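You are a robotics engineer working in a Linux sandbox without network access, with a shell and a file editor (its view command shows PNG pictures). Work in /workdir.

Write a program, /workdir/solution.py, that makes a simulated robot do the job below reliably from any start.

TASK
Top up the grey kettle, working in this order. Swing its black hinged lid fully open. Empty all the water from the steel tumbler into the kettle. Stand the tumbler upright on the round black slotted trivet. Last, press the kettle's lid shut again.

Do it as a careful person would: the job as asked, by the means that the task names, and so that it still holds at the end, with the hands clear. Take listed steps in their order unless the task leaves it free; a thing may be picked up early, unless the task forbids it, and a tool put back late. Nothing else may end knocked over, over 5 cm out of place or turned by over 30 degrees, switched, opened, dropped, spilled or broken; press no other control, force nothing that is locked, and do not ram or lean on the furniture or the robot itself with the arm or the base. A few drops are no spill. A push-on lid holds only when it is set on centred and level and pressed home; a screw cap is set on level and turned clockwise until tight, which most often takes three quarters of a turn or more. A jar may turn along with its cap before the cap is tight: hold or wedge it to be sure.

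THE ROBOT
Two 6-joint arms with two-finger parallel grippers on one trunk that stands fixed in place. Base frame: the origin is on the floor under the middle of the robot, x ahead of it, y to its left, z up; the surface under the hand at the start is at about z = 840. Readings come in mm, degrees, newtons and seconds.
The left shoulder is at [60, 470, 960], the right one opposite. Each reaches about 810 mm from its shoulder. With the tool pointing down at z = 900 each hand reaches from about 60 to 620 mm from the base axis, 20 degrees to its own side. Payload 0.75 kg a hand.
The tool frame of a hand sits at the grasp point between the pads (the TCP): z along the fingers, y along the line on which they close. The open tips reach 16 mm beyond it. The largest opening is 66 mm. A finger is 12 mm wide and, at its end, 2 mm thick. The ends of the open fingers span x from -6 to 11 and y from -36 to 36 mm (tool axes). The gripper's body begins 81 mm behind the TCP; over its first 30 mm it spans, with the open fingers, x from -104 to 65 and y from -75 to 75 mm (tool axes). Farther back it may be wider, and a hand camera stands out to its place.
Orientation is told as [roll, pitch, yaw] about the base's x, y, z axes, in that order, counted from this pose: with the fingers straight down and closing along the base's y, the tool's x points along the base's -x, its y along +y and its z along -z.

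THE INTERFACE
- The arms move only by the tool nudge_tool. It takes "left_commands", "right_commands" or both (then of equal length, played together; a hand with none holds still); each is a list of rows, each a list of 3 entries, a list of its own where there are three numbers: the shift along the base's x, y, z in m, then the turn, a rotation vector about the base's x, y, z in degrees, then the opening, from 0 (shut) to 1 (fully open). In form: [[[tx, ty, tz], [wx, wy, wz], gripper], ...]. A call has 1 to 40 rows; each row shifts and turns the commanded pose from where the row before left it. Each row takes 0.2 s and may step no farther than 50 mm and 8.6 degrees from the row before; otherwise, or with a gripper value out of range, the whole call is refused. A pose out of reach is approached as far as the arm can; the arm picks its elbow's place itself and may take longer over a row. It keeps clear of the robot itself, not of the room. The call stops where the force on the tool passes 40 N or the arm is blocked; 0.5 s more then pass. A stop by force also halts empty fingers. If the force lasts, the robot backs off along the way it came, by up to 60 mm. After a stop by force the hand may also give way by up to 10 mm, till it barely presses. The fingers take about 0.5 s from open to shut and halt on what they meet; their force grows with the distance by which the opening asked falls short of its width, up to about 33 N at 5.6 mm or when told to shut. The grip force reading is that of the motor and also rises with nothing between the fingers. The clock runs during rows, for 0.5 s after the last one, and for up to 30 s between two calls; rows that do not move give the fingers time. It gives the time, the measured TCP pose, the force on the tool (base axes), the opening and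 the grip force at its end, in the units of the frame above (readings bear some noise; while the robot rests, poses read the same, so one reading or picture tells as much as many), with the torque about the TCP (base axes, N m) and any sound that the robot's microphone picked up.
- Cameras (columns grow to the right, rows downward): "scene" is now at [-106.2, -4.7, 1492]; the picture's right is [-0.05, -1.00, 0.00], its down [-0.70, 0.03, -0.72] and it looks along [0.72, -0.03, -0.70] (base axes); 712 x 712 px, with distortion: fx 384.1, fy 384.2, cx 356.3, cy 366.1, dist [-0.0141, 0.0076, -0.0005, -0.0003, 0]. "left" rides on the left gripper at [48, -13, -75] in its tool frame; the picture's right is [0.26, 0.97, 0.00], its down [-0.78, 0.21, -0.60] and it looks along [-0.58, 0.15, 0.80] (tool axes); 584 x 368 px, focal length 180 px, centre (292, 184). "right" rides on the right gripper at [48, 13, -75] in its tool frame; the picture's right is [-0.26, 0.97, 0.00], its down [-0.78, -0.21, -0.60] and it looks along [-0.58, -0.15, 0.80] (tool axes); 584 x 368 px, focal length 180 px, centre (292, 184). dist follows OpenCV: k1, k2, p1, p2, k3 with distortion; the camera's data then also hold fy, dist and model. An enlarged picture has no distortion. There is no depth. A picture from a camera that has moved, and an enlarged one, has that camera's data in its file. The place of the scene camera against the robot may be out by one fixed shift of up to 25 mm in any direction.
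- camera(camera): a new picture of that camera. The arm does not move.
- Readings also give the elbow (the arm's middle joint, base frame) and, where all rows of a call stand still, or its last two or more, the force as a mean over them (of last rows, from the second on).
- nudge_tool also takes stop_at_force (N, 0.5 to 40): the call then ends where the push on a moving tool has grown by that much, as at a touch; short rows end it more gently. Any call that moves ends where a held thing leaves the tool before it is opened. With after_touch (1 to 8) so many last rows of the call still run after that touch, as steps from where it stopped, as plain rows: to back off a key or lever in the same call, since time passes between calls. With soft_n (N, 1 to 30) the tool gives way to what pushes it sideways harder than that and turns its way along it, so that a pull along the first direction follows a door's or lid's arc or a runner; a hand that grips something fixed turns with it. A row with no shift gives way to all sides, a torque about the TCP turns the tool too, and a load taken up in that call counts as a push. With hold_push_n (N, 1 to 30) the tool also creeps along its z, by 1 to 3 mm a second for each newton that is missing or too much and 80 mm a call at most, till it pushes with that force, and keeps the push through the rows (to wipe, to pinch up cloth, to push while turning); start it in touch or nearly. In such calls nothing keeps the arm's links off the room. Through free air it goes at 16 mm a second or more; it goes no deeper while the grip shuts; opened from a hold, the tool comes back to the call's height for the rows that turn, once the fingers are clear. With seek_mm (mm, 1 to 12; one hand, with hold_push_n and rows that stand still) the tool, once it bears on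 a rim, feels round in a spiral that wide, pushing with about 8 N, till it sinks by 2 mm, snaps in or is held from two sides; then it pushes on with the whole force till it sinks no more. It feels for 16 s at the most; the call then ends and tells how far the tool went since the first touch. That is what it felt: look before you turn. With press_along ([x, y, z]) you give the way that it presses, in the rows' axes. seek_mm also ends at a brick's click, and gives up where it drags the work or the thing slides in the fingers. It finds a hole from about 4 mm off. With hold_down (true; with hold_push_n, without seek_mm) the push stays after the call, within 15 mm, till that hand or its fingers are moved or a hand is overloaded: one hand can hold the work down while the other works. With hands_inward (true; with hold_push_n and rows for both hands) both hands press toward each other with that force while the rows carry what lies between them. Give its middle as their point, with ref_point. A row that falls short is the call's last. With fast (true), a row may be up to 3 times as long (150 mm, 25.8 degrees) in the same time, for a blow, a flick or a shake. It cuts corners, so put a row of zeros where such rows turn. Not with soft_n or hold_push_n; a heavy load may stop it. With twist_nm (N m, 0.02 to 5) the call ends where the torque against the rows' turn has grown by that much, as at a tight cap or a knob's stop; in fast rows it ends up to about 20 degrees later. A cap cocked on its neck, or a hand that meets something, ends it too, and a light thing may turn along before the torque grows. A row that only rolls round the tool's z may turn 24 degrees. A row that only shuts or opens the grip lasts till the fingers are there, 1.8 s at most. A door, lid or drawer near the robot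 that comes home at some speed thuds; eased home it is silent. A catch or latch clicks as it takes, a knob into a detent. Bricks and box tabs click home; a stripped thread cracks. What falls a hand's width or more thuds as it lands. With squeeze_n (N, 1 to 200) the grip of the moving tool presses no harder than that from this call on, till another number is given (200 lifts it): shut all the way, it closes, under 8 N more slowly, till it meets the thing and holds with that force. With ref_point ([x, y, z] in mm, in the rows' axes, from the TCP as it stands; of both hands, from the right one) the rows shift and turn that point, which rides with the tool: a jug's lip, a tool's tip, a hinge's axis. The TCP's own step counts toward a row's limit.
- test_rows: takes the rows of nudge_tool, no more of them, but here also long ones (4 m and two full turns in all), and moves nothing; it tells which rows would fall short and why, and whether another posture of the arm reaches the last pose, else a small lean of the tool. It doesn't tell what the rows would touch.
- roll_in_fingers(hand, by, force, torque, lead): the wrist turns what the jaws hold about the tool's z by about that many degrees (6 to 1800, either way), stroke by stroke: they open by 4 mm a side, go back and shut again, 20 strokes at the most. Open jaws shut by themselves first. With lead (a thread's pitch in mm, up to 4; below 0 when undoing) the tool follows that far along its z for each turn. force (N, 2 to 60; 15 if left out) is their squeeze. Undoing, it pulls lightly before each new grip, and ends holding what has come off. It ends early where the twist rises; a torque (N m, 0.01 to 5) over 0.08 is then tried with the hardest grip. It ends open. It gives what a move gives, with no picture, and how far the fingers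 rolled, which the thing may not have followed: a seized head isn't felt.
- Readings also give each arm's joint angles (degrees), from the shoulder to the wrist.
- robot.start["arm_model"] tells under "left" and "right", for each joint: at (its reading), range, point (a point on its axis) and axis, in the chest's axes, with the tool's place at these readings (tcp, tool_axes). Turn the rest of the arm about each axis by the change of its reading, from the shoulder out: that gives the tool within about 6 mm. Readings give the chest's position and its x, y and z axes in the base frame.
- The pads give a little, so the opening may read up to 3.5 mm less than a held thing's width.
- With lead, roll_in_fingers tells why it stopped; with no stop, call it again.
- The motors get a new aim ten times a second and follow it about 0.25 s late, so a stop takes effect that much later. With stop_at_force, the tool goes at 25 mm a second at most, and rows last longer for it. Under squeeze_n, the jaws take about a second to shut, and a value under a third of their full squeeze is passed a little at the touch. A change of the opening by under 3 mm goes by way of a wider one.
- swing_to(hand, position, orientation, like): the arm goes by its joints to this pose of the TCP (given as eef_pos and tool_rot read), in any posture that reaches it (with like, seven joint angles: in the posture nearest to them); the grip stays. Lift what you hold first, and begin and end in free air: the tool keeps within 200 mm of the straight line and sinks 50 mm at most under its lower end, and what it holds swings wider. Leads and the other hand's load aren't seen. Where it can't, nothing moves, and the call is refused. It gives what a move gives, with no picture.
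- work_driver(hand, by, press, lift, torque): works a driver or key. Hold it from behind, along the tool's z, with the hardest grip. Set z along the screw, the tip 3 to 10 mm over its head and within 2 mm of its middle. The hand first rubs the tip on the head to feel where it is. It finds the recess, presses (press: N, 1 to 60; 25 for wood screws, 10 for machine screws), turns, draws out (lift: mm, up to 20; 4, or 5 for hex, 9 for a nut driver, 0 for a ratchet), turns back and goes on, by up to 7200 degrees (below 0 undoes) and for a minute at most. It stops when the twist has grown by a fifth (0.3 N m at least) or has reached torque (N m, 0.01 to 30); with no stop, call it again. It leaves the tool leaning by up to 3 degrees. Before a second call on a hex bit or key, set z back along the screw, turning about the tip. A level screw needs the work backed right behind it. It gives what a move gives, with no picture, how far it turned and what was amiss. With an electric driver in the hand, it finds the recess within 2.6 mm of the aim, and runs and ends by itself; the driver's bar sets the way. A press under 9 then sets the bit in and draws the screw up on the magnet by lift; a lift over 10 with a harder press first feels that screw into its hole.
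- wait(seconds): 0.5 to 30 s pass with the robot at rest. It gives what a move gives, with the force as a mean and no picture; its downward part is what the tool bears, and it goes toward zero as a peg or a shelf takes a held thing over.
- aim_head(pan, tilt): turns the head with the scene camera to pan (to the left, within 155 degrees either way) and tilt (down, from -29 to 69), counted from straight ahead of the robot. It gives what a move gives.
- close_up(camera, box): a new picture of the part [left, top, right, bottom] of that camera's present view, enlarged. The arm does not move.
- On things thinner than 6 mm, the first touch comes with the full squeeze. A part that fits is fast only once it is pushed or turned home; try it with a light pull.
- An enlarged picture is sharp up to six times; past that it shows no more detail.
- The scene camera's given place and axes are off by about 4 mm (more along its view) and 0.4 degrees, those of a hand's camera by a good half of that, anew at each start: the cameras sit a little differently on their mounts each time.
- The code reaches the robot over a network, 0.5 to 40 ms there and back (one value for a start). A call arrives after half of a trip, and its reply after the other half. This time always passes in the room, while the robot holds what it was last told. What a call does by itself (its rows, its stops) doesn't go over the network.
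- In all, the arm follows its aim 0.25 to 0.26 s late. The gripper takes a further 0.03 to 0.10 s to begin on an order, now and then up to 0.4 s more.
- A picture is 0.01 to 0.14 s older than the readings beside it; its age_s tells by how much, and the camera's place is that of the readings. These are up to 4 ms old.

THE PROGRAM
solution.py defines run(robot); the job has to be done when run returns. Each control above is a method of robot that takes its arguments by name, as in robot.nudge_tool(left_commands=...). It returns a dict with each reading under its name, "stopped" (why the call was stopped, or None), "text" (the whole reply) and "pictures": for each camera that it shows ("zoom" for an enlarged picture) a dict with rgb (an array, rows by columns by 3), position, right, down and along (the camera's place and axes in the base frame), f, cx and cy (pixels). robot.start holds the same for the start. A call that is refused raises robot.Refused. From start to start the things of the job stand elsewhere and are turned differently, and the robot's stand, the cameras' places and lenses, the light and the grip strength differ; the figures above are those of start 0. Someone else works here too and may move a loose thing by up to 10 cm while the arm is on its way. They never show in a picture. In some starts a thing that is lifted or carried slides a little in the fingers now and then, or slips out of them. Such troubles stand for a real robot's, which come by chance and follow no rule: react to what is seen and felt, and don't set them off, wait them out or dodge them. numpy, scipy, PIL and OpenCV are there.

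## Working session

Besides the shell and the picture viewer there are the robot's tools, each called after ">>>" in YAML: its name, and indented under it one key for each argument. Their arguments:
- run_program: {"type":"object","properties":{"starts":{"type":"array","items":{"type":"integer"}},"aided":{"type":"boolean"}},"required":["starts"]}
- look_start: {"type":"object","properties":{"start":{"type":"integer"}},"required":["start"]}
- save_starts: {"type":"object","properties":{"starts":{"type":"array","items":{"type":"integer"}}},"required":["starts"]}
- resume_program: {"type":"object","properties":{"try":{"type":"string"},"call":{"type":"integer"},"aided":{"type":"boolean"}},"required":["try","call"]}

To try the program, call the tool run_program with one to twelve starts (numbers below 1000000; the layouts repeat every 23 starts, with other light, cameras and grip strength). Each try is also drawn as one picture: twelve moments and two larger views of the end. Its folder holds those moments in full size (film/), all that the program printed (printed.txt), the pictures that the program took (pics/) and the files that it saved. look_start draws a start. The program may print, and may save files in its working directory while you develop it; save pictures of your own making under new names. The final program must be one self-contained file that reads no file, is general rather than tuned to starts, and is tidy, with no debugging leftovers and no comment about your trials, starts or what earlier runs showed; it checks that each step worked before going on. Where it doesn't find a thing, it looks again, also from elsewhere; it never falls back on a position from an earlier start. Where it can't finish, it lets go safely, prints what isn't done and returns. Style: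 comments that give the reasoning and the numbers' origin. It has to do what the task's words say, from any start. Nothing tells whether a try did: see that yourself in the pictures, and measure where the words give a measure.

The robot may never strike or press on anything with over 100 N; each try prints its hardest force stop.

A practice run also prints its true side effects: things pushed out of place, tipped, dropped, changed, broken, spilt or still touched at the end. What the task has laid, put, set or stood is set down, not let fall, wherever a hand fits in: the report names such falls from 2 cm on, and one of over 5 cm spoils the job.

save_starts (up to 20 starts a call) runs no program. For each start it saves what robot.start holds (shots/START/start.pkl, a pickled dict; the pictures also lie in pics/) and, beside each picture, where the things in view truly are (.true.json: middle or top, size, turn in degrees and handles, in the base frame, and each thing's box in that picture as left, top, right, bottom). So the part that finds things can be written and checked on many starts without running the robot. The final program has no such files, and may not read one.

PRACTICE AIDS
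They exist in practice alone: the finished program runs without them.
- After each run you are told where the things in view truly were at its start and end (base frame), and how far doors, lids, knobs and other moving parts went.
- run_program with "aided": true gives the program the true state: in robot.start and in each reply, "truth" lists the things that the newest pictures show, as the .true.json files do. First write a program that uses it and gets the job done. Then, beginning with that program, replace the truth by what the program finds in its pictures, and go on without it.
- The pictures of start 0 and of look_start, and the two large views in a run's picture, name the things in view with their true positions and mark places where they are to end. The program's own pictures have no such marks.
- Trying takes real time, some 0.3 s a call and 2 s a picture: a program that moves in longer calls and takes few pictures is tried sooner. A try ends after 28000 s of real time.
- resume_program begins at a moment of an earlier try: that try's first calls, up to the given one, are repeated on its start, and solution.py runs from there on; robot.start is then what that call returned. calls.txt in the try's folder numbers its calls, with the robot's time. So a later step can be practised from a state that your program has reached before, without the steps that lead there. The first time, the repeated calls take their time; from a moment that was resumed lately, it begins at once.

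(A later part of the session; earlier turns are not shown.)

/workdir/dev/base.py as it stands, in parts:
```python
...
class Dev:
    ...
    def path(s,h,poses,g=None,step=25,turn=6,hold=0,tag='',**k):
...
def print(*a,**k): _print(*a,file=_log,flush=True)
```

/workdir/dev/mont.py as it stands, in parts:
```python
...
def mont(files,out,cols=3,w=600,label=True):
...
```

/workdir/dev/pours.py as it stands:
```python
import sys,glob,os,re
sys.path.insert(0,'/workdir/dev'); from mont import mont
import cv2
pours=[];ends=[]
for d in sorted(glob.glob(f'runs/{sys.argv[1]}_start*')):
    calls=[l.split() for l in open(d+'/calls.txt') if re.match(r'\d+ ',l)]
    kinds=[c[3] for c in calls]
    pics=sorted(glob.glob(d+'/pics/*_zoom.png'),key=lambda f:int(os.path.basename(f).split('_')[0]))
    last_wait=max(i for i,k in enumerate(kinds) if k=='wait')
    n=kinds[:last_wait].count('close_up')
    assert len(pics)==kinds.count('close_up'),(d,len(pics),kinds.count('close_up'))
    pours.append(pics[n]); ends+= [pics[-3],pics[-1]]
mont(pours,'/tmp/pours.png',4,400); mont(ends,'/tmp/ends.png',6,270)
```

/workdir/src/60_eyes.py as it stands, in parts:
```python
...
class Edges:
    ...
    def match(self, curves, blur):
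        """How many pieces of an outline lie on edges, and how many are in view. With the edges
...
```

>>> run_program:
  starts: [500038]

```text
start 500038: the program ran to its end; ended at 375 s after 271 calls; force stops 0; side effects: none; picture: runs/049_start500038/film.png
truly, at the start (base frame, mm): kettle lid middle [574.0, 35.0, 1039.0], turned to -0.0 degrees (shut 0.0, open 82.0); steel tumbler middle [287.0, -67.0, 888.0], turned -156.0 degrees; kettle middle [546.0, 38.0, 938.0], turned 174.0 degrees; trivet top [460.0, -180.0, 858.0], turned -90.0 degrees; water bowl middle [620.0, 400.0, 872.0], turned -90.0 degrees; trivet middle [460.0, -180.0, 849.0], turned -90.0 degrees; small steel bowl middle [580.0, 650.0, 858.0], turned -90.0 degrees
truly, at the end (base frame, mm): kettle lid middle [573.0, 35.0, 1039.0], turned to -0.0 degrees (shut 0.0, open 82.0); steel tumbler middle [461.0, -178.0, 906.0], turned -176.0 degrees; kettle middle [546.0, 39.0, 938.0], turned 174.0 degrees; trivet top [460.0, -180.0, 858.0], turned -90.0 degrees; water bowl middle [620.0, 400.0, 872.0], turned -90.0 degrees; small steel bowl middle [580.0, 650.0, 858.0], turned -90.0 degrees; trivet middle [460.0, -180.0, 849.0], turned -90.0 degrees
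truly, parts that move: kettle lid turns from 0 (shut) to 82 (open) degrees: -0 at the start, -0 to 82 on the way, -0 at the end; kettle switch turns from 0 (shut) to 14 (open) degrees: -0 at the start, -0 to -0 on the way, 0 at the end; top drawer slides from 0 (shut) to 465 (open) mm: 0 at the start, 0 to 0 on the way, 0 at the end; gas cock turns from 0 (shut) to 90 (open) degrees: -0 at the start, -0 to -0 on the way, -0 at the end; right burner knob turns from 0 (shut) to 170 (open) degrees: 0 at the start, 0 to 0 on the way, 0 at the end; second drawer slides from 0 (shut) to 465 (open) mm: 0 at the start, 0 to 0 on the way, 0 at the end
Setback: the tumbler is not where it was
Done.
```

```bash
cd /workdir && grep -v "^      " runs/049_start500038/log.txt | cut -c1-200 | sed -n '/set_aside/,/shut_lid/p'; python3 - <<'E'
import sys,glob; sys.path.insert(0,'dev'); from mont import mont
import re
R='runs/049_start500038'
calls=[l.split() for l in open(R+'/calls.txt') if re.match(r'\d+ ',l)]
z=sorted(glob.glob(R+'/pics/*_zoom.png')); n=[int(c[0]) for c in calls if c[3]=='close_up']
sel=[f for f,k in zip(z,n) if 183<=k<=204]; print([(k,f[-12:-9]) for f,k in zip(z,n) if 183<=k<=204]); mont(sel[:12],'/tmp/m.png',4,380)
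print(*[' '.join(c) for c in calls[180:202]],sep='; ')
E
```

```text
> set_aside left right call 165 t 229.0
> put_down Stand{'arm': 'left', 'place': [310.5, -0.5, 840.0], 'heading': -61.6, 'cost': 0.0} call 165 t 229.0
  hold 170 [ 7.4 37.4 28.   0.2] open 55.4 tilt 0.2 
> lower left  call 170 t 235.7
    settle left calls 0 e 117 left [-0.2  0.9 -0.9] 0.4 z [-0.9] 
<  lower True
  look 184 kettle [585.6  33.3 840. ] h353.5 lid79.6 trivet [ 465.5 -181.5  840. ] cup [312.3   0.2 840. ] cpu 0.8
> pick_up Stand{'arm': 'right', 'place': [312.3, 0.2, 840.0], 'heading': 62.1, 'cost': 0.0} call 184 t 257.2
<! confirm raised Setback('the tumbler is not where it was') call 193
<! pick_up raised Setback('the tumbler is not where it was') call 193
<! fetch raised Setback('the tumbler is not where it was') call 193
  look 199 kettle [585.4  33.3 840. ] h353.5 lid79.5 trivet [ 465.5 -181.5  840. ] cup [301.1 -53.8 840. ] cpu 0.8
> fetch   call 199 t 271.3
> pick_up Stand{'arm': 'right', 'place': [301.1, -53.8, 840.0], 'heading': 60.3, 'cost': 0.0} call 199 t 271.3
  confirm 204  cup [301.1 -53.8 840. ]
    settle right calls 1 e 144 left [-0.  -0.9 -1.2] 0.2 z [ 2.7 -1.2] 
  confirm 208 right cup [301.6 -53.7 840.8]
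    settle right calls 1 e 138 left [-0.3  0.6  0. ] 0.6 z [3.4 0. ] 
  hold 215 [ 7.7 35.7 28.5  0.4] open 55.1 tilt 0.2 
<  fetch Stand{'arm': 'right', 'place': [465.5, -181.5, 858.0], 'heading': 35.8, 'cost': 0.0}
> put_down Stand{'arm': 'right', 'place': [465.5, -181.5, 858.0], 'heading': 35.8, 'cost': 0.0} call 215 t 295.4
  hold 219 [ 7.3 36.2 28.6  1.1] open 55.1 tilt 0.1 
  confirm 220  trivet [ 465.2 -181.1  840. ]
> lower right  call 220 t 297.9
    settle right calls 2 e 125 left [0.5 0.1 0.4] 0.4 z [ 0.9 -1.2  0.4] 
<  lower True
  look 236 kettle [585.3  33.3 840. ] h353.5 lid79.4 trivet [ 465.5 -181.4  840. ] cup [ 466.7 -179.6  858. ] cpu 0.8
> shut_lid call 236 t 321.5
[(183, '216'), (184, '217'), (190, '224'), (191, '225'), (192, '226'), (193, '227'), (197, '231'), (198, '232'), (199, '233'), (204, '239')]
181 257.2 s swing_to; 182 257.2 s close_up; 183 257.8 s close_up; 184 257.9 s close_up; 185 260.8 s nudge_tool; 186 262.3 s swing_to; 187 263.8 s swing_to; 188 265.3 s swing_to; 189 266.1 s swing_to; 190 266.1 s close_up; 191 266.2 s close_up; 192 266.3 s close_up; 193 266.7 s close_up; 194 268.4 s swing_to; 195 269.9 s swing_to; 196 271.3 s swing_to; 197 271.3 s close_up; 198 271.8 s close_up; 199 272.0 s close_up; 200 274.9 s nudge_tool; 201 276.8 s swing_to; 202 278.7 s swing_to
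```

View /tmp/m.png

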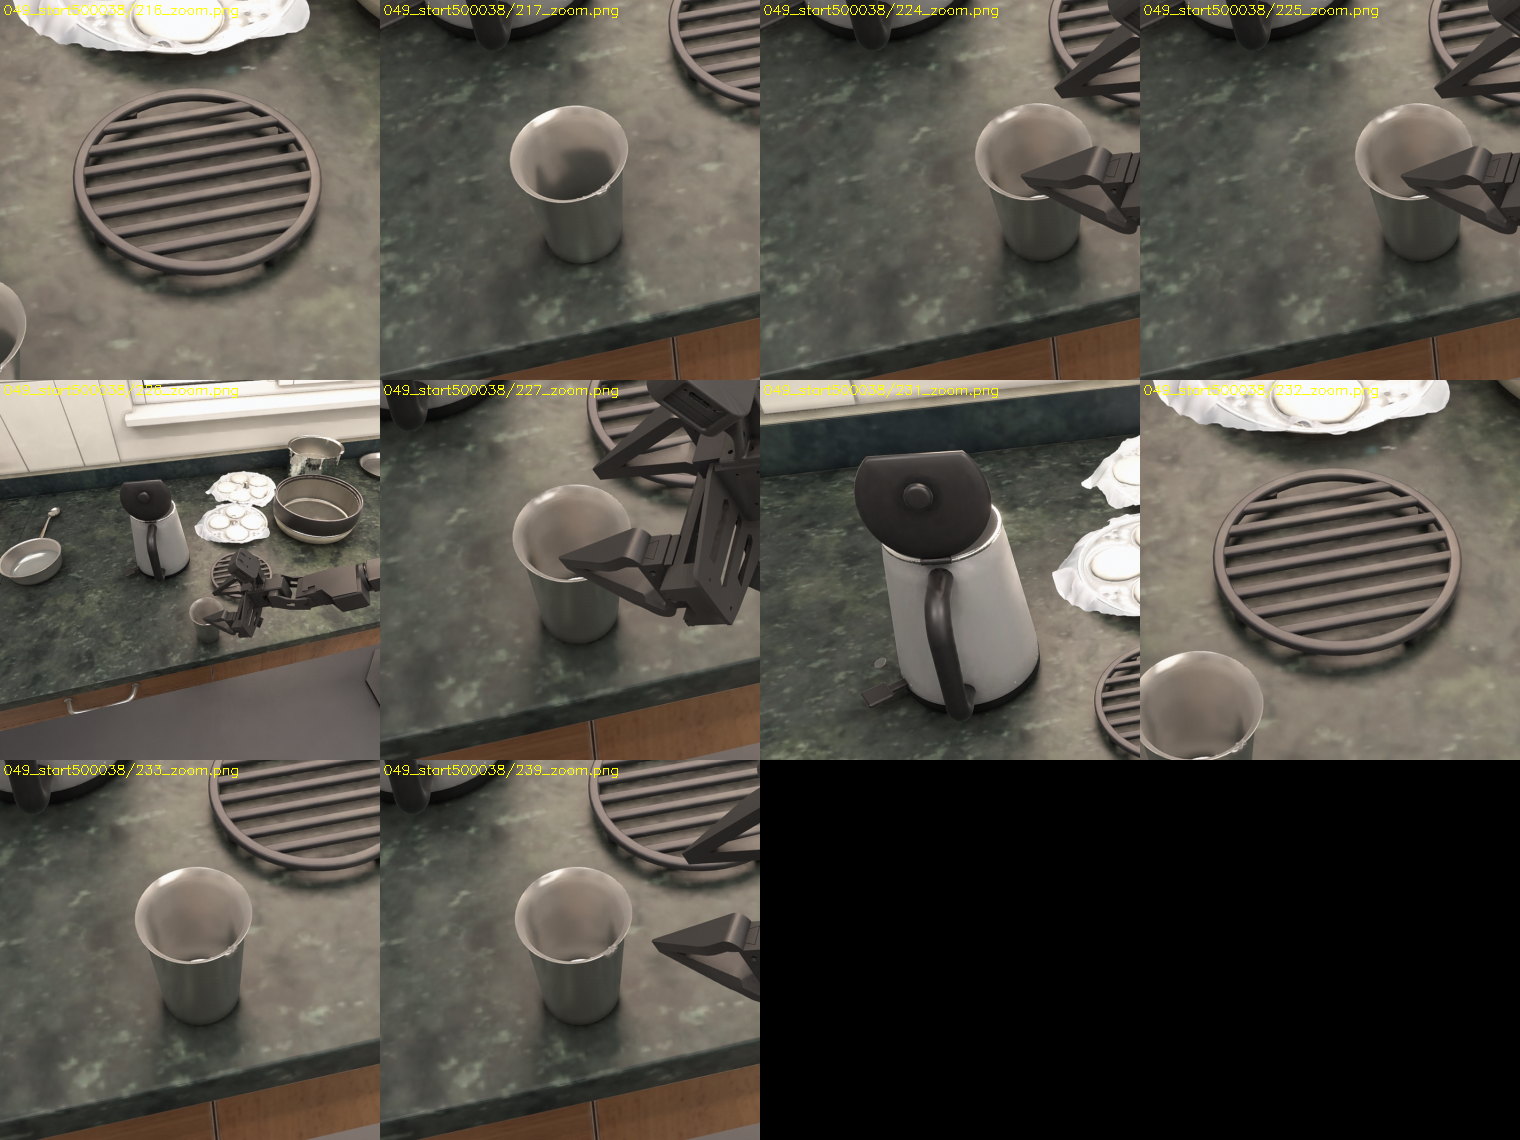

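```bash
cd /workdir && cat src/[0-8]*.py > solution.py && cp solution.py dev/final_v3.py && python3 -m py_compile solution.py && python3 dev/lint.py | tail -1; diff dev/final_v2.py solution.py; awk 'length>100' solution.py | wc -l; grep -nE "open\(|pickle|truth|/workdir|/tmp" solution.py; md5sum solution.py
```

```text
never read: ['__init__']
1472c1472
<         def score(guesses, blur):
---
>         def score(guesses, blur, shifts=np.zeros(2)):
1475c1475,1476
<             return far.score(tumbler, blur) + near.score(tumbler, blur) - 0.2 * change
---
>             return (far.score(tumbler.shifted(*shifts), blur) + near.score(tumbler, blur)
>                     - 0.2 * change - norm(shifts.T))
1484c1485,1488
<         hold = Hold(*max(fits, key=lambda fit: score(fit, 0.6)))
---
>         # The hand may be some mm from where it is read. That shifts the tumbler in the scene
>         # camera's picture alone, and must not pass for a slide along that camera's view.
>         shifts = np.array(choices(*[np.arange(-6.0, 7)] * 2))
>         hold = Hold(*max(fits + [last], key=lambda fit: score(fit, 0.6, shifts).max()))
1721c1725,1726
<         behind its aim. The arm is soft: 6 mm behind is a push of about 5 N.
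---
>         behind its aim. The arm is soft: 6 mm behind is a push of about 5 N. The depth allows
>         for that and for a slide of 20 mm in the fingers.
1725c1730
<         for up in np.arange(6.0, -20, -4):
---
>         for up in np.arange(6.0, -31, -4):
0
f45629547b5a8d48ea75cd4f25f252f4  solution.py
```

>>> run_program:
  starts: [2300,2301,2302,2303,2304,2305,2306,2307,2308,2309,2310,2311]

```text
start 2300: the program ran to its end; ended at 302 s after 222 calls; force stops 0; side effects: none; picture: runs/050_start2300/film.png
truly, at the start (base frame, mm): kettle lid middle [444.0, 23.0, 1039.0], turned to -0.0 degrees (shut 0.0, open 82.0); steel tumbler middle [264.0, 50.0, 888.0], turned -94.0 degrees; kettle middle [440.0, 51.0, 938.0], turned 99.0 degrees; trivet top [470.0, -235.0, 858.0], turned 88.0 degrees; trivet middle [470.0, -235.0, 849.0], turned 88.0 degrees; water bowl middle [620.0, 400.0, 872.0], turned -90.0 degrees
truly, at the end (base frame, mm): kettle lid middle [444.0, 23.0, 1039.0], turned to -0.0 degrees (shut 0.0, open 82.0); steel tumbler middle [471.0, -235.0, 906.0], turned -133.0 degrees; kettle middle [440.0, 51.0, 938.0], turned 99.0 degrees; trivet top [470.0, -235.0, 858.0], turned 88.0 degrees; trivet middle [470.0, -235.0, 849.0], turned 88.0 degrees; water bowl middle [620.0, 400.0, 872.0], turned -90.0 degrees; small steel bowl middle [580.0, 650.0, 858.0], turned -90.0 degrees
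truly, parts that move: kettle lid turns from 0 (shut) to 82 (open) degrees: -0 at the start, -0 to 82 on the way, -0 at the end; kettle switch turns from 0 (shut) to 14 (open) degrees: -0 at the start, -0 to -0 on the way, 0 at the end; top drawer slides from 0 (shut) to 465 (open) mm: 0 at the start, 0 to 0 on the way, 0 at the end; gas cock turns from 0 (shut) to 90 (open) degrees: -0 at the start, -0 to -0 on the way, -0 at the end; right burner knob turns from 0 (shut) to 170 (open) degrees: 0 at the start, 0 to 0 on the way, 0 at the end; second drawer slides from 0 (shut) to 465 (open) mm: 0 at the start, 0 to 0 on the way, 0 at the end
Done.

start 2301: the program ran to its end; ended at 296 s after 219 calls; force stops 0; side effects: none; picture: runs/050_start2301/film.png
truly, at the start (base frame, mm): kettle lid middle [499.0, 77.0, 1039.0], turned to -0.0 degrees (shut 0.0, open 82.0); steel tumbler middle [316.0, -201.0, 888.0], turned 87.0 degrees; kettle middle [524.0, 64.0, 938.0], turned -27.0 degrees; trivet top [473.0, -168.0, 858.0], turned 93.0 degrees; small steel bowl middle [580.0, 550.0, 858.0], turned -90.0 degrees
truly, at the end (base frame, mm): kettle lid middle [500.0, 77.0, 1039.0], turned to -0.0 degrees (shut 0.0, open 82.0); steel tumbler middle [473.0, -168.0, 906.0], turned 42.0 degrees; kettle middle [525.0, 64.0, 938.0], turned -26.0 degrees; trivet top [473.0, -168.0, 858.0], turned 93.0 degrees; small steel bowl middle [580.0, 550.0, 858.0], turned -90.0 degrees
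truly, parts that move: kettle lid turns from 0 (shut) to 82 (open) degrees: -0 at the start, -0 to 82 on the way, -0 at the end; kettle switch turns from 0 (shut) to 14 (open) degrees: -0 at the start, -0 to -0 on the way, 0 at the end; top drawer slides from 0 (shut) to 465 (open) mm: 0 at the start, 0 to 0 on the way, 0 at the end; right burner knob turns from 0 (shut) to 170 (open) degrees: 0 at the start, 0 to 0 on the way, 0 at the end; gas cock turns from 0 (shut) to 90 (open) degrees: -0 at the start, -0 to -0 on the way, -0 at the end; second drawer slides from 0 (shut) to 465 (open) mm: 0 at the start, 0 to 0 on the way, 0 at the end
Done.

start 2302: the program ran to its end; ended at 306 s after 220 calls; force stops 0; side effects: none; picture: runs/050_start2302/film.png
truly, at the start (base frame, mm): kettle lid middle [415.0, 61.0, 1039.0], turned to -0.0 degrees (shut 0.0, open 82.0); steel tumbler middle [385.0, -117.0, 888.0], turned 70.0 degrees; kettle middle [440.0, 73.0, 938.0], turned 27.0 degrees; trivet top [390.0, -306.0, 858.0], turned -73.0 degrees; trivet middle [390.0, -306.0, 849.0], turned -73.0 degrees; small steel bowl middle [580.0, 600.0, 858.0], turned -90.0 degrees; water bowl middle [620.0, 350.0, 872.0], turned -90.0 degrees
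truly, at the end (base frame, mm): kettle lid middle [415.0, 61.0, 1039.0], turned to -0.0 degrees (shut 0.0, open 82.0); steel tumbler middle [395.0, -307.0, 906.0], turned 120.0 degrees; kettle middle [440.0, 74.0, 938.0], turned 27.0 degrees; trivet top [390.0, -306.0, 858.0], turned -74.0 degrees; trivet middle [390.0, -306.0, 849.0], turned -74.0 degrees; small steel bowl middle [580.0, 600.0, 858.0], turned -90.0 degrees; water bowl middle [620.0, 350.0, 872.0], turned -90.0 degrees
truly, parts that move: kettle lid turns from 0 (shut) to 82 (open) degrees: -0 at the start, -0 to 81.9 on the way, -0 at the end; kettle switch turns from 0 (shut) to 14 (open) degrees: -0 at the start, -0 to -0 on the way, 0 at the end; top drawer slides from 0 (shut) to 465 (open) mm: 0 at the start, 0 to 0 on the way, 0 at the end; right burner knob turns from 0 (shut) to 170 (open) degrees: 0 at the start, 0 to 0 on the way, 0 at the end; gas cock turns from 0 (shut) to 90 (open) degrees: -0 at the start, -0 to -0 on the way, -0 at the end; second drawer slides from 0 (shut) to 465 (open) mm: 0 at the start, 0 to 0 on the way, 0 at the end
Done.

start 2303: the program ran to its end; ended at 314 s after 228 calls; force stops 0; side effects: none; picture: runs/050_start2303/film.png
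truly, at the start (base frame, mm): kettle lid middle [520.0, 40.0, 1039.0], turned to -0.0 degrees (shut 0.0, open 82.0); steel tumbler middle [339.0, -20.0, 888.0], turned 18.0 degrees; kettle middle [516.0, 68.0, 938.0], turned 100.0 degrees; trivet top [405.0, -269.0, 858.0], turned -95.0 degrees; trivet middle [405.0, -269.0, 849.0], turned -95.0 degrees
truly, at the end (base frame, mm): kettle lid middle [520.0, 40.0, 1039.0], turned to -0.0 degrees (shut 0.0, open 82.0); steel tumbler middle [406.0, -269.0, 906.0], turned -46.0 degrees; kettle middle [516.0, 68.0, 938.0], turned 100.0 degrees; trivet top [405.0, -269.0, 858.0], turned -95.0 degrees; trivet middle [405.0, -269.0, 849.0], turned -95.0 degrees
truly, parts that move: kettle lid turns from 0 (shut) to 82 (open) degrees: -0 at the start, -0 to 82 on the way, -0 at the end; kettle switch turns from 0 (shut) to 14 (open) degrees: -0 at the start, -0 to -0 on the way, -0 at the end; top drawer slides from 0 (shut) to 465 (open) mm: 0 at the start, 0 to 0 on the way, 0 at the end; second drawer slides from 0 (shut) to 465 (open) mm: 0 at the start, 0 to 0 on the way, 0 at the end
Done.

start 2304: the program ran to its end; ended at 310 s after 238 calls; force stops 0; side effects: none; picture: runs/050_start2304/film.png
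truly, at the start (base frame, mm): kettle lid middle [464.0, 52.0, 1039.0], turned to -0.0 degrees (shut 0.0, open 82.0); steel tumbler middle [348.0, -244.0, 888.0], turned -30.0 degrees; kettle middle [469.0, 80.0, 938.0], turned 82.0 degrees; trivet top [526.0, -178.0, 858.0], turned -176.0 degrees
truly, at the end (base frame, mm): kettle lid middle [464.0, 53.0, 1039.0], turned to -0.0 degrees (shut 0.0, open 82.0); steel tumbler middle [525.0, -174.0, 906.0], turned 0.0 degrees; kettle middle [468.0, 81.0, 938.0], turned 82.0 degrees; trivet top [526.0, -178.0, 858.0], turned -176.0 degrees
truly, parts that move: kettle lid turns from 0 (shut) to 82 (open) degrees: -0 at the start, -0 to 81.9 on the way, -0 at the end; kettle switch turns from 0 (shut) to 14 (open) degrees: -0 at the start, -0 to -0 on the way, 0 at the end; top drawer slides from 0 (shut) to 465 (open) mm: 0 at the start, 0 to 0 on the way, 0 at the end; right burner knob turns from 0 (shut) to 170 (open) degrees: 0 at the start, 0 to 0 on the way, 0 at the end; left steelware cupboard door turns from 0 (shut) to 108 (open) degrees: 0 at the start, 0 to 0 on the way, 0 at the end
Done.

start 2305: the program ran to its end; ended at 304 s after 219 calls; force stops 0; side effects: none; picture: runs/050_start2305/film.png
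truly, at the start (base frame, mm): kettle lid middle [513.0, 39.0, 1039.0], turned to -0.0 degrees (shut 0.0, open 82.0); steel tumbler middle [263.0, -25.0, 888.0], turned 87.0 degrees; kettle middle [533.0, 59.0, 938.0], turned 46.0 degrees; trivet top [415.0, -226.0, 858.0], turned 79.0 degrees; trivet middle [415.0, -226.0, 849.0], turned 79.0 degrees; water bowl middle [620.0, 400.0, 872.0], turned -90.0 degrees
truly, at the end (base frame, mm): kettle lid middle [513.0, 39.0, 1039.0], turned to -0.0 degrees (shut 0.0, open 82.0); steel tumbler middle [415.0, -224.0, 906.0], turned 20.0 degrees; kettle middle [533.0, 59.0, 938.0], turned 46.0 degrees; trivet top [415.0, -226.0, 858.0], turned 79.0 degrees; trivet middle [415.0, -226.0, 849.0], turned 79.0 degrees; water bowl middle [620.0, 400.0, 872.0], turned -90.0 degrees; small steel bowl middle [580.0, 650.0, 858.0], turned -90.0 degrees
truly, parts that move: kettle lid turns from 0 (shut) to 82 (open) degrees: -0 at the start, -0 to 82 on the way, -0 at the end; top drawer slides from 0 (shut) to 465 (open) mm: 0 at the start, 0 to 0 on the way, 0 at the end; right burner knob turns from 0 (shut) to 170 (open) degrees: 0 at the start, 0 to 0 on the way, 0 at the end; gas cock turns from 0 (shut) to 90 (open) degrees: -0 at the start, -0 to -0 on the way, -0 at the end; kettle switch turns from 0 (shut) to 14 (open) degrees: -0 at the start, -0 to -0 on the way, 0 at the end; second drawer slides from 0 (shut) to 465 (open) mm: 0 at the start, 0 to 0 on the way, 0 at the end
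Done.

start 2306: the program ran to its end; ended at 353 s after 268 calls; force stops 0; side effects: none; picture: runs/050_start2306/film.png
truly, at the start (base frame, mm): kettle lid middle [469.0, 104.0, 1039.0], turned to -0.0 degrees (shut 0.0, open 82.0); steel tumbler middle [265.0, -1.0, 888.0], turned -171.0 degrees; kettle middle [485.0, 81.0, 938.0], turned -55.0 degrees; trivet top [361.0, -229.0, 858.0], turned 78.0 degrees; trivet middle [361.0, -229.0, 849.0], turned 78.0 degrees; water bowl middle [620.0, 400.0, 872.0], turned -90.0 degrees
truly, at the end (base frame, mm): kettle lid middle [470.0, 103.0, 1039.0], turned to -0.0 degrees (shut 0.0, open 82.0); steel tumbler middle [360.0, -227.0, 906.0], turned 135.0 degrees; kettle middle [485.0, 80.0, 938.0], turned -56.0 degrees; trivet top [361.0, -229.0, 858.0], turned 78.0 degrees; trivet middle [361.0, -229.0, 849.0], turned 78.0 degrees; water bowl middle [620.0, 400.0, 872.0], turned -90.0 degrees
truly, parts that move: kettle lid turns from 0 (shut) to 82 (open) degrees: -0 at the start, -0 to 82 on the way, -0 at the end; kettle switch turns from 0 (shut) to 14 (open) degrees: -0 at the start, -0 to -0 on the way, 0 at the end; top drawer slides from 0 (shut) to 465 (open) mm: 0 at the start, 0 to 0 on the way, 0 at the end; right burner knob turns from 0 (shut) to 170 (open) degrees: 0 at the start, 0 to 0 on the way, 0 at the end; gas cock turns from 0 (shut) to 90 (open) degrees: -0 at the start, -0 to -0 on the way, -0 at the end; second drawer slides from 0 (shut) to 465 (open) mm: 0 at the start, 0 to 0 on the way, 0 at the end
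Done.

start 2307: the program ran to its end; ended at 353 s after 255 calls; force stops 0; side effects: none; picture: runs/050_start2307/film.png
truly, at the start (base frame, mm): kettle lid middle [549.0, 34.0, 1039.0], turned to -0.0 degrees (shut 0.0, open 82.0); steel tumbler middle [287.0, -97.0, 888.0], turned 61.0 degrees; kettle middle [556.0, 7.0, 938.0], turned -76.0 degrees; trivet top [362.0, -274.0, 858.0], turned -179.0 degrees; trivet middle [362.0, -274.0, 849.0], turned -179.0 degrees; small steel bowl middle [580.0, 600.0, 858.0], turned -90.0 degrees; water bowl middle [620.0, 350.0, 872.0], turned -90.0 degrees
truly, at the end (base frame, mm): kettle lid middle [550.0, 34.0, 1039.0], turned to -0.0 degrees (shut 0.0, open 82.0); steel tumbler middle [362.0, -274.0, 906.0], turned 4.0 degrees; kettle middle [555.0, 6.0, 938.0], turned -77.0 degrees; trivet top [362.0, -274.0, 858.0], turned -179.0 degrees; trivet middle [362.0, -274.0, 849.0], turned -179.0 degrees; small steel bowl middle [580.0, 600.0, 858.0], turned -90.0 degrees; water bowl middle [620.0, 350.0, 872.0], turned -90.0 degrees
truly, parts that move: kettle lid turns from 0 (shut) to 82 (open) degrees: -0 at the start, -0 to 82 on the way, -0 at the end; kettle switch turns from 0 (shut) to 14 (open) degrees: -0 at the start, -0 to -0 on the way, 0 at the end; top drawer slides from 0 (shut) to 465 (open) mm: 0 at the start, 0 to 0 on the way, 0 at the end; right burner knob turns from 0 (shut) to 170 (open) degrees: 0 at the start, 0 to 0 on the way, 0 at the end; gas cock turns from 0 (shut) to 90 (open) degrees: -0 at the start, -0 to -0 on the way, -0 at the end; second drawer slides from 0 (shut) to 465 (open) mm: 0 at the start, 0 to 0 on the way, 0 at the end
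Done.

start 2308: the program ran to its end; ended at 371 s after 274 calls; force stops 0; side effects: none; picture: runs/050_start2308/film.png
truly, at the start (base frame, mm): kettle lid middle [595.0, 121.0, 1039.0], turned to -0.0 degrees (shut 0.0, open 82.0); steel tumbler middle [345.0, 17.0, 888.0], turned 46.0 degrees; kettle middle [571.0, 136.0, 938.0], turned 149.0 degrees; trivet top [420.0, -226.0, 858.0], turned -179.0 degrees; trivet middle [420.0, -226.0, 849.0], turned -179.0 degrees
truly, at the end (base frame, mm): kettle lid middle [595.0, 121.0, 1039.0], turned to -0.0 degrees (shut 0.0, open 82.0); steel tumbler middle [422.0, -224.0, 906.0], turned -14.0 degrees; kettle middle [571.0, 136.0, 938.0], turned 149.0 degrees; trivet top [420.0, -226.0, 858.0], turned -179.0 degrees; trivet middle [420.0, -226.0, 849.0], turned -179.0 degrees
truly, parts that move: kettle lid turns from 0 (shut) to 82 (open) degrees: -0 at the start, -0 to 81.9 on the way, -0 at the end; kettle switch turns from 0 (shut) to 14 (open) degrees: -0 at the start, -0 to -0 on the way, 0 at the end; top drawer slides from 0 (shut) to 465 (open) mm: 0 at the start, 0 to 0 on the way, 0 at the end; right burner knob turns from 0 (shut) to 170 (open) degrees: 0 at the start, 0 to 0 on the way, 0 at the end; second drawer slides from 0 (shut) to 465 (open) mm: 0 at the start, 0 to 0 on the way, 0 at the end
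Done.

start 2309: the program ran to its end; ended at 320 s after 242 calls; force stops 0; side effects: none; picture: runs/050_start2309/film.png
truly, at the start (base frame, mm): kettle lid middle [498.0, 149.0, 1039.0], turned to -0.0 degrees (shut 0.0, open 82.0); steel tumbler middle [280.0, -105.0, 888.0], turned 25.0 degrees; kettle middle [500.0, 177.0, 938.0], turned 86.0 degrees; trivet top [452.0, -181.0, 858.0], turned -92.0 degrees; water bowl middle [620.0, 450.0, 872.0], turned -90.0 degrees; trivet middle [452.0, -181.0, 849.0], turned -92.0 degrees
truly, at the end (base frame, mm): kettle lid middle [498.0, 149.0, 1039.0], turned to -0.0 degrees (shut 0.0, open 82.0); steel tumbler middle [455.0, -185.0, 906.0], turned 40.0 degrees; kettle middle [500.0, 177.0, 938.0], turned 86.0 degrees; trivet top [452.0, -181.0, 858.0], turned -92.0 degrees; water bowl middle [620.0, 450.0, 872.0], turned -90.0 degrees; trivet middle [452.0, -181.0, 849.0], turned -92.0 degrees
truly, parts that move: kettle lid turns from 0 (shut) to 82 (open) degrees: -0 at the start, -0 to 82 on the way, -0 at the end; kettle switch turns from 0 (shut) to 14 (open) degrees: -0 at the start, -0 to -0 on the way, 0 at the end; top drawer slides from 0 (shut) to 465 (open) mm: 0 at the start, 0 to 0 on the way, 0 at the end; gas cock turns from 0 (shut) to 90 (open) degrees: -0 at the start, -0 to -0 on the way, -0 at the end
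Done.

start 2310: the program ran to its end; ended at 372 s after 276 calls; force stops 0; side effects: none; picture: runs/050_start2310/film.png
truly, at the start (base frame, mm): kettle lid middle [557.0, 99.0, 1039.0], turned to -0.0 degrees (shut 0.0, open 82.0); steel tumbler middle [295.0, -199.0, 888.0], turned 152.0 degrees; kettle middle [583.0, 110.0, 938.0], turned 25.0 degrees; trivet top [457.0, -210.0, 858.0], turned 86.0 degrees; trivet middle [457.0, -210.0, 849.0], turned 86.0 degrees; water bowl middle [620.0, 400.0, 872.0], turned -90.0 degrees; small steel bowl middle [580.0, 650.0, 858.0], turned -90.0 degrees
truly, at the end (base frame, mm): kettle lid middle [556.0, 98.0, 1039.0], turned to -0.0 degrees (shut 0.0, open 82.0); steel tumbler middle [459.0, -210.0, 906.0], turned 132.0 degrees; kettle middle [582.0, 109.0, 938.0], turned 25.0 degrees; trivet top [457.0, -210.0, 858.0], turned 86.0 degrees; trivet middle [457.0, -210.0, 849.0], turned 86.0 degrees; water bowl middle [620.0, 400.0, 872.0], turned -90.0 degrees; small steel bowl middle [580.0, 650.0, 858.0], turned -90.0 degrees
truly, parts that move: kettle lid turns from 0 (shut) to 82 (open) degrees: -0 at the start, -0 to 81.9 on the way, -0 at the end; top drawer slides from 0 (shut) to 465 (open) mm: 0 at the start, 0 to 0 on the way, 0 at the end; right burner knob turns from 0 (shut) to 170 (open) degrees: 0 at the start, 0 to 0 on the way, 0 at the end; gas cock turns from 0 (shut) to 90 (open) degrees: -0 at the start, -0 to -0 on the way, -0 at the end; kettle switch turns from 0 (shut) to 14 (open) degrees: -0 at the start, -0 to -0 on the way, 0 at the end; left steelware cupboard door turns from 0 (shut) to 108 (open) degrees: 0 at the start, 0 to 0 on the way,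 0 at the end; second drawer slides from 0 (shut) to 465 (open) mm: 0 at the start, 0 to 0 on the way, 0 at the end
Setback: the tumbler is not where it was
Done.

start 2311: the program ran to its end; ended at 321 s after 237 calls; force stops 0; side effects: none; picture: runs/050_start2311/film.png
truly, at the start (base frame, mm): kettle lid middle [524.0, 223.0, 1039.0], turned to -0.0 degrees (shut 0.0, open 82.0); steel tumbler middle [268.0, 110.0, 888.0], turned 104.0 degrees; kettle middle [551.0, 215.0, 938.0], turned -15.0 degrees; trivet top [460.0, -130.0, 858.0], turned -90.0 degrees; water bowl middle [620.0, 450.0, 872.0], turned -90.0 degrees
truly, at the end (base frame, mm): kettle lid middle [525.0, 223.0, 1039.0], turned to -0.0 degrees (shut 0.0, open 82.0); steel tumbler middle [461.0, -133.0, 906.0], turned 142.0 degrees; kettle middle [551.0, 215.0, 938.0], turned -15.0 degrees; trivet top [460.0, -130.0, 858.0], turned -90.0 degrees; water bowl middle [620.0, 450.0, 872.0], turned -90.0 degrees
truly, parts that move: kettle lid turns from 0 (shut) to 82 (open) degrees: -0 at the start, -0 to 82 on the way, -0 at the end; kettle switch turns from 0 (shut) to 14 (open) degrees: -0 at the start, -0 to -0 on the way, 0 at the end; top drawer slides from 0 (shut) to 465 (open) mm: 0 at the start, 0 to 0 on the way, 0 at the end; gas cock turns from 0 (shut) to 90 (open) degrees: -0 at the start, -0 to -0 on the way, -0 at the end; second drawer slides from 0 (shut) to 465 (open) mm: 0 at the start, 0 to 0 on the way, 0 at the end
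Done.
```

```bash
cd /workdir && python3 dev/pours.py 050 && python3 - <<'E'
import sys,glob,re; sys.path.insert(0,'dev'); from mont import mont
R='runs/050_start2310'
calls=[l.split() for l in open(R+'/calls.txt') if re.match(r'\d+ ',l)]
z=sorted(glob.glob(R+'/pics/*_zoom.png')); n=[int(c[0]) for c in calls if c[3]=='close_up']
sel=[f for f,k in zip(z,n) if k>120][:16]; print([(k,f[-12:-9]) for f,k in zip(z,n) if k>120]); mont(sel,'/tmp/m.png',6,260)
E
```

```text
[(130, '154'), (131, '155'), (132, '156'), (138, '163'), (141, '166'), (147, '173'), (149, '175'), (151, '178'), (153, '180'), (155, '182'), (157, '184'), (162, '190'), (168, '198'), (183, '215'), (184, '216'), (185, '217'), (191, '224'), (192, '225'), (193, '226'), (194, '227'), (198, '231'), (199, '232'), (200, '233'), (204, '238'), (207, '241'), (213, '248'), (217, '252'), (219, '254'), (231, '267'), (232, '268'), (233, '269'), (239, '277'), (253, '292'), (254, '293'), (255, '294'), (260, '300'), (272, '312'), (273, '313'), (274, '314')]
```

View /tmp/pours.png

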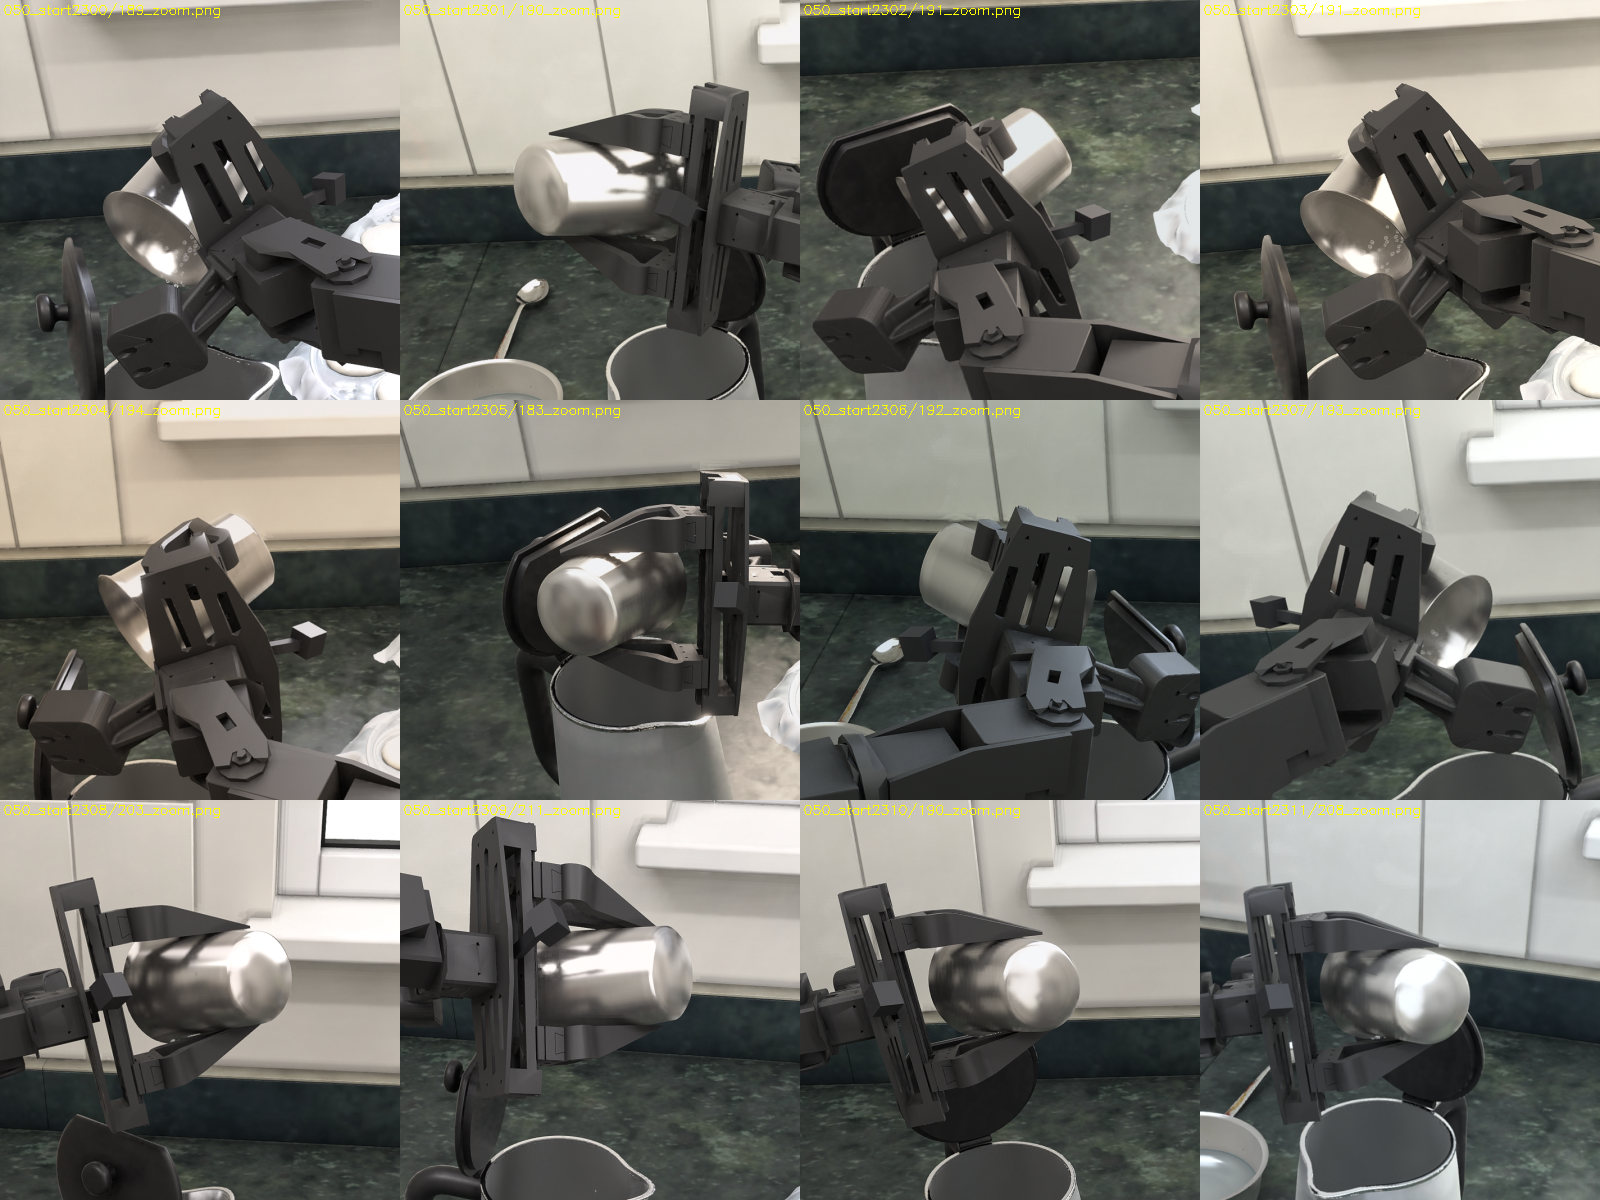

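View /tmp/ends.png

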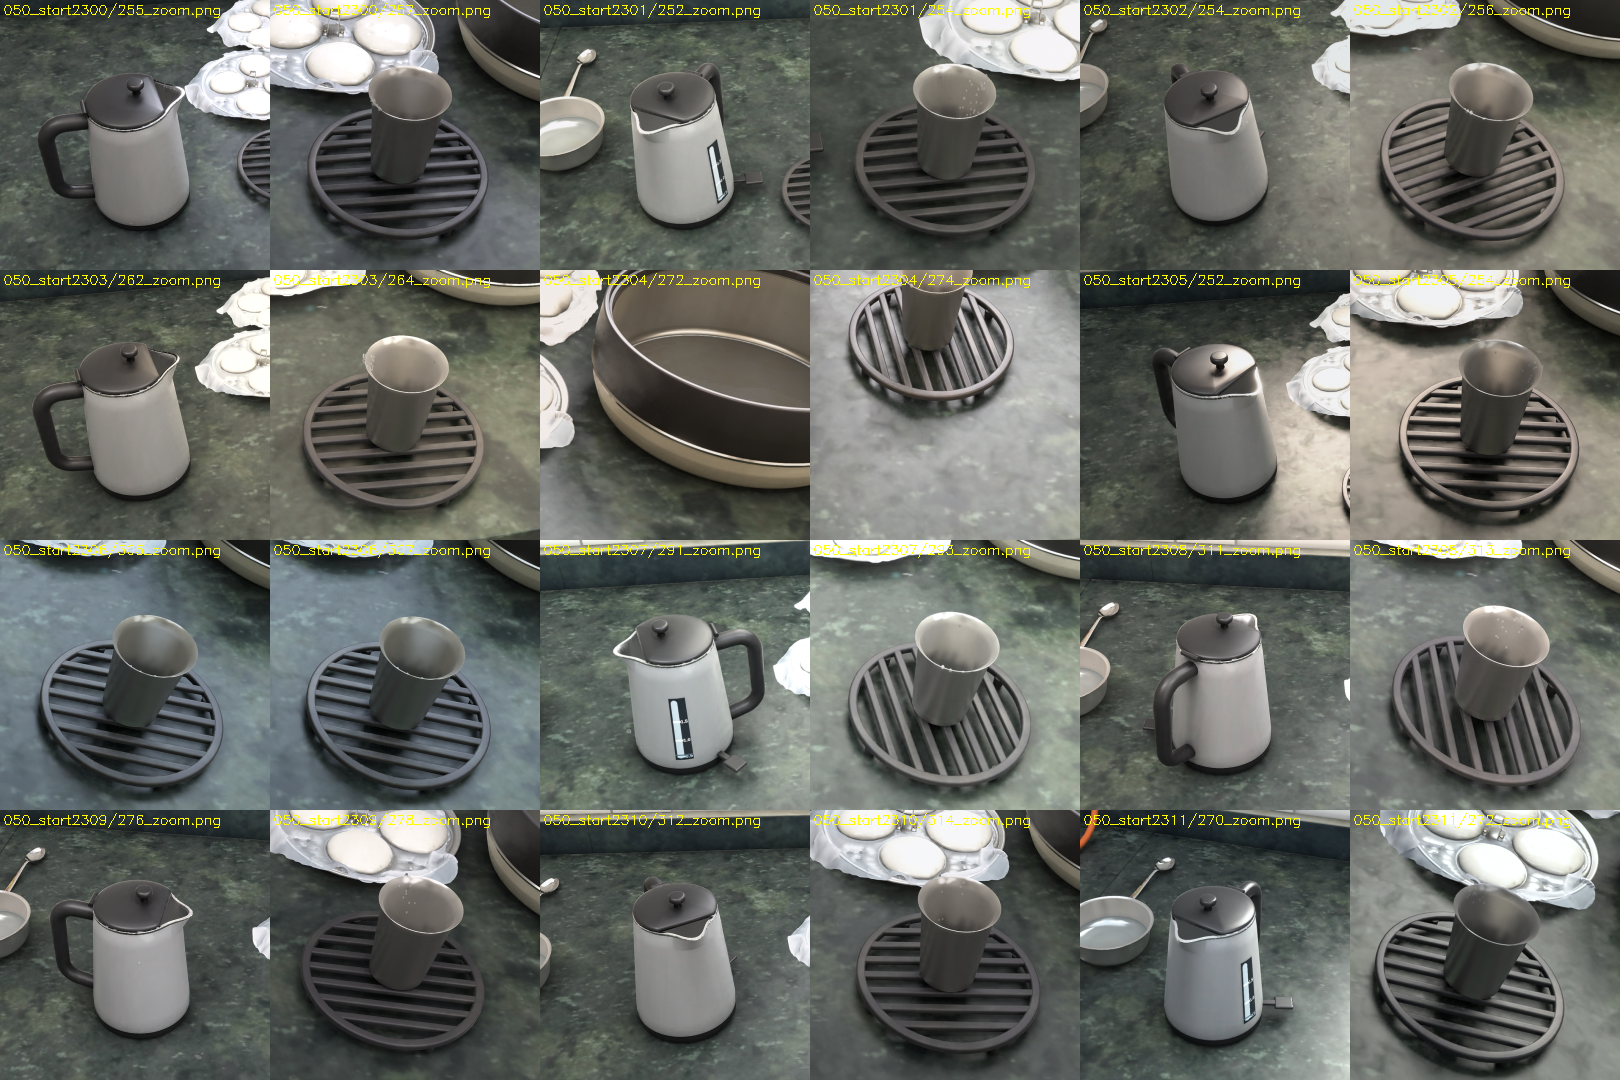

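View /tmp/m.png

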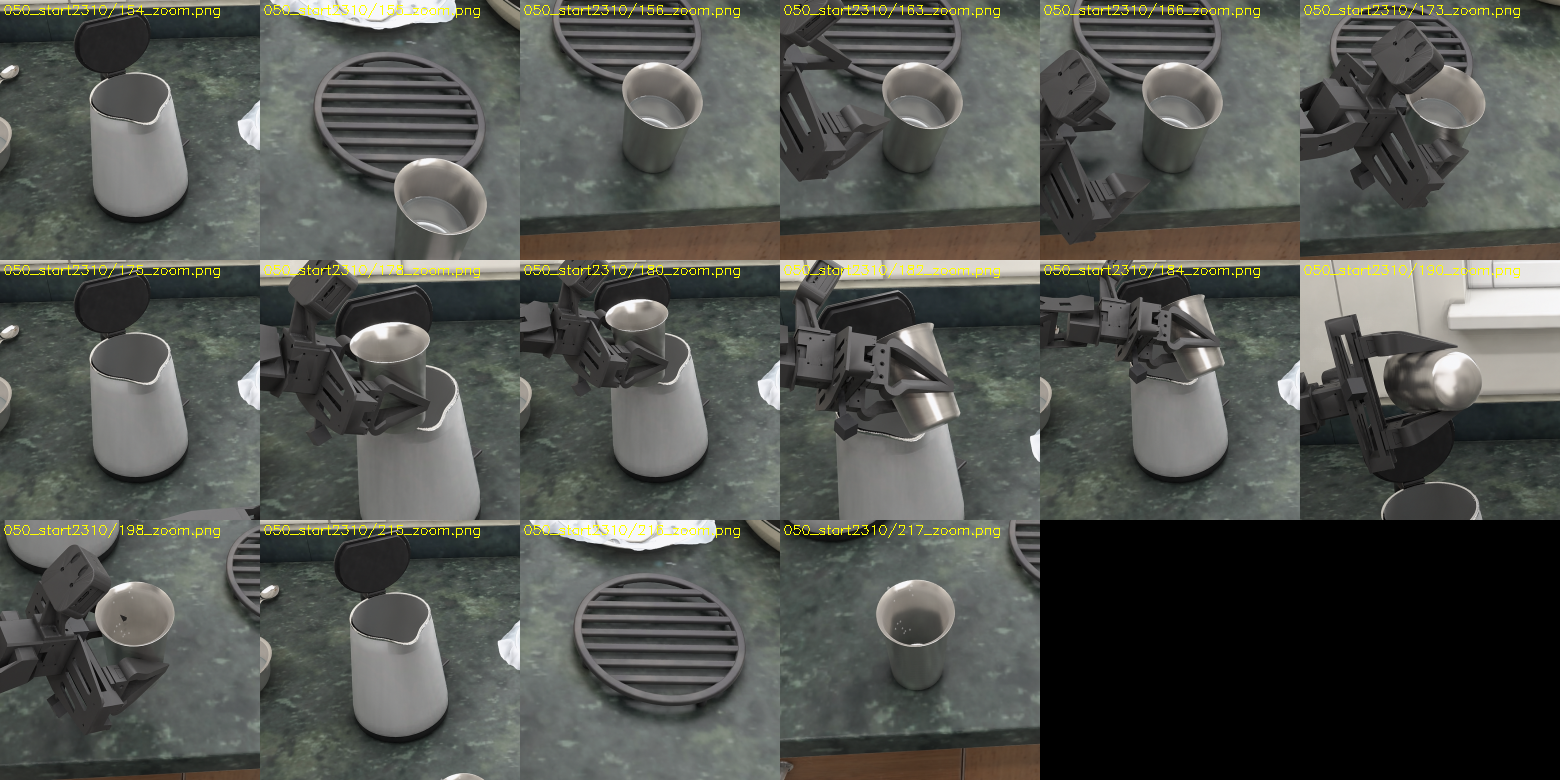

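```bash
cd /workdir && cat > dev/endk.py <<'E'
# last picture of the kettle and of the trivet in each try
import sys,glob,json
sys.path.insert(0,'/workdir/dev'); from mont import mont
import numpy as np
def lastk(R):
    calls=[l.split() for l in open(R+'/calls.txt')]; k=0
    while calls[-1-k][3]=='close_up': k+=1
    return sorted(glob.glob(R+'/pics/*_zoom.png'))[-k:][:2]
if __name__=='__main__':
    mont(sum([lastk(R) for R in sorted(glob.glob(f'runs/{sys.argv[1]}_start*'))],[]),'/tmp/ends.png',6,270)
E
python3 - <<'E'
import sys; sys.path.insert(0,'/workdir/dev'); from mont import mont; from endk import lastk
R='runs/050_start2310/pics/'
mont(lastk('runs/050_start2304')+lastk('runs/050_start2306')+[R+f'{n}_zoom.png' for n in (217,224,227,233)],'/tmp/m.png',4,330)
E
```

```text
(no output)
```

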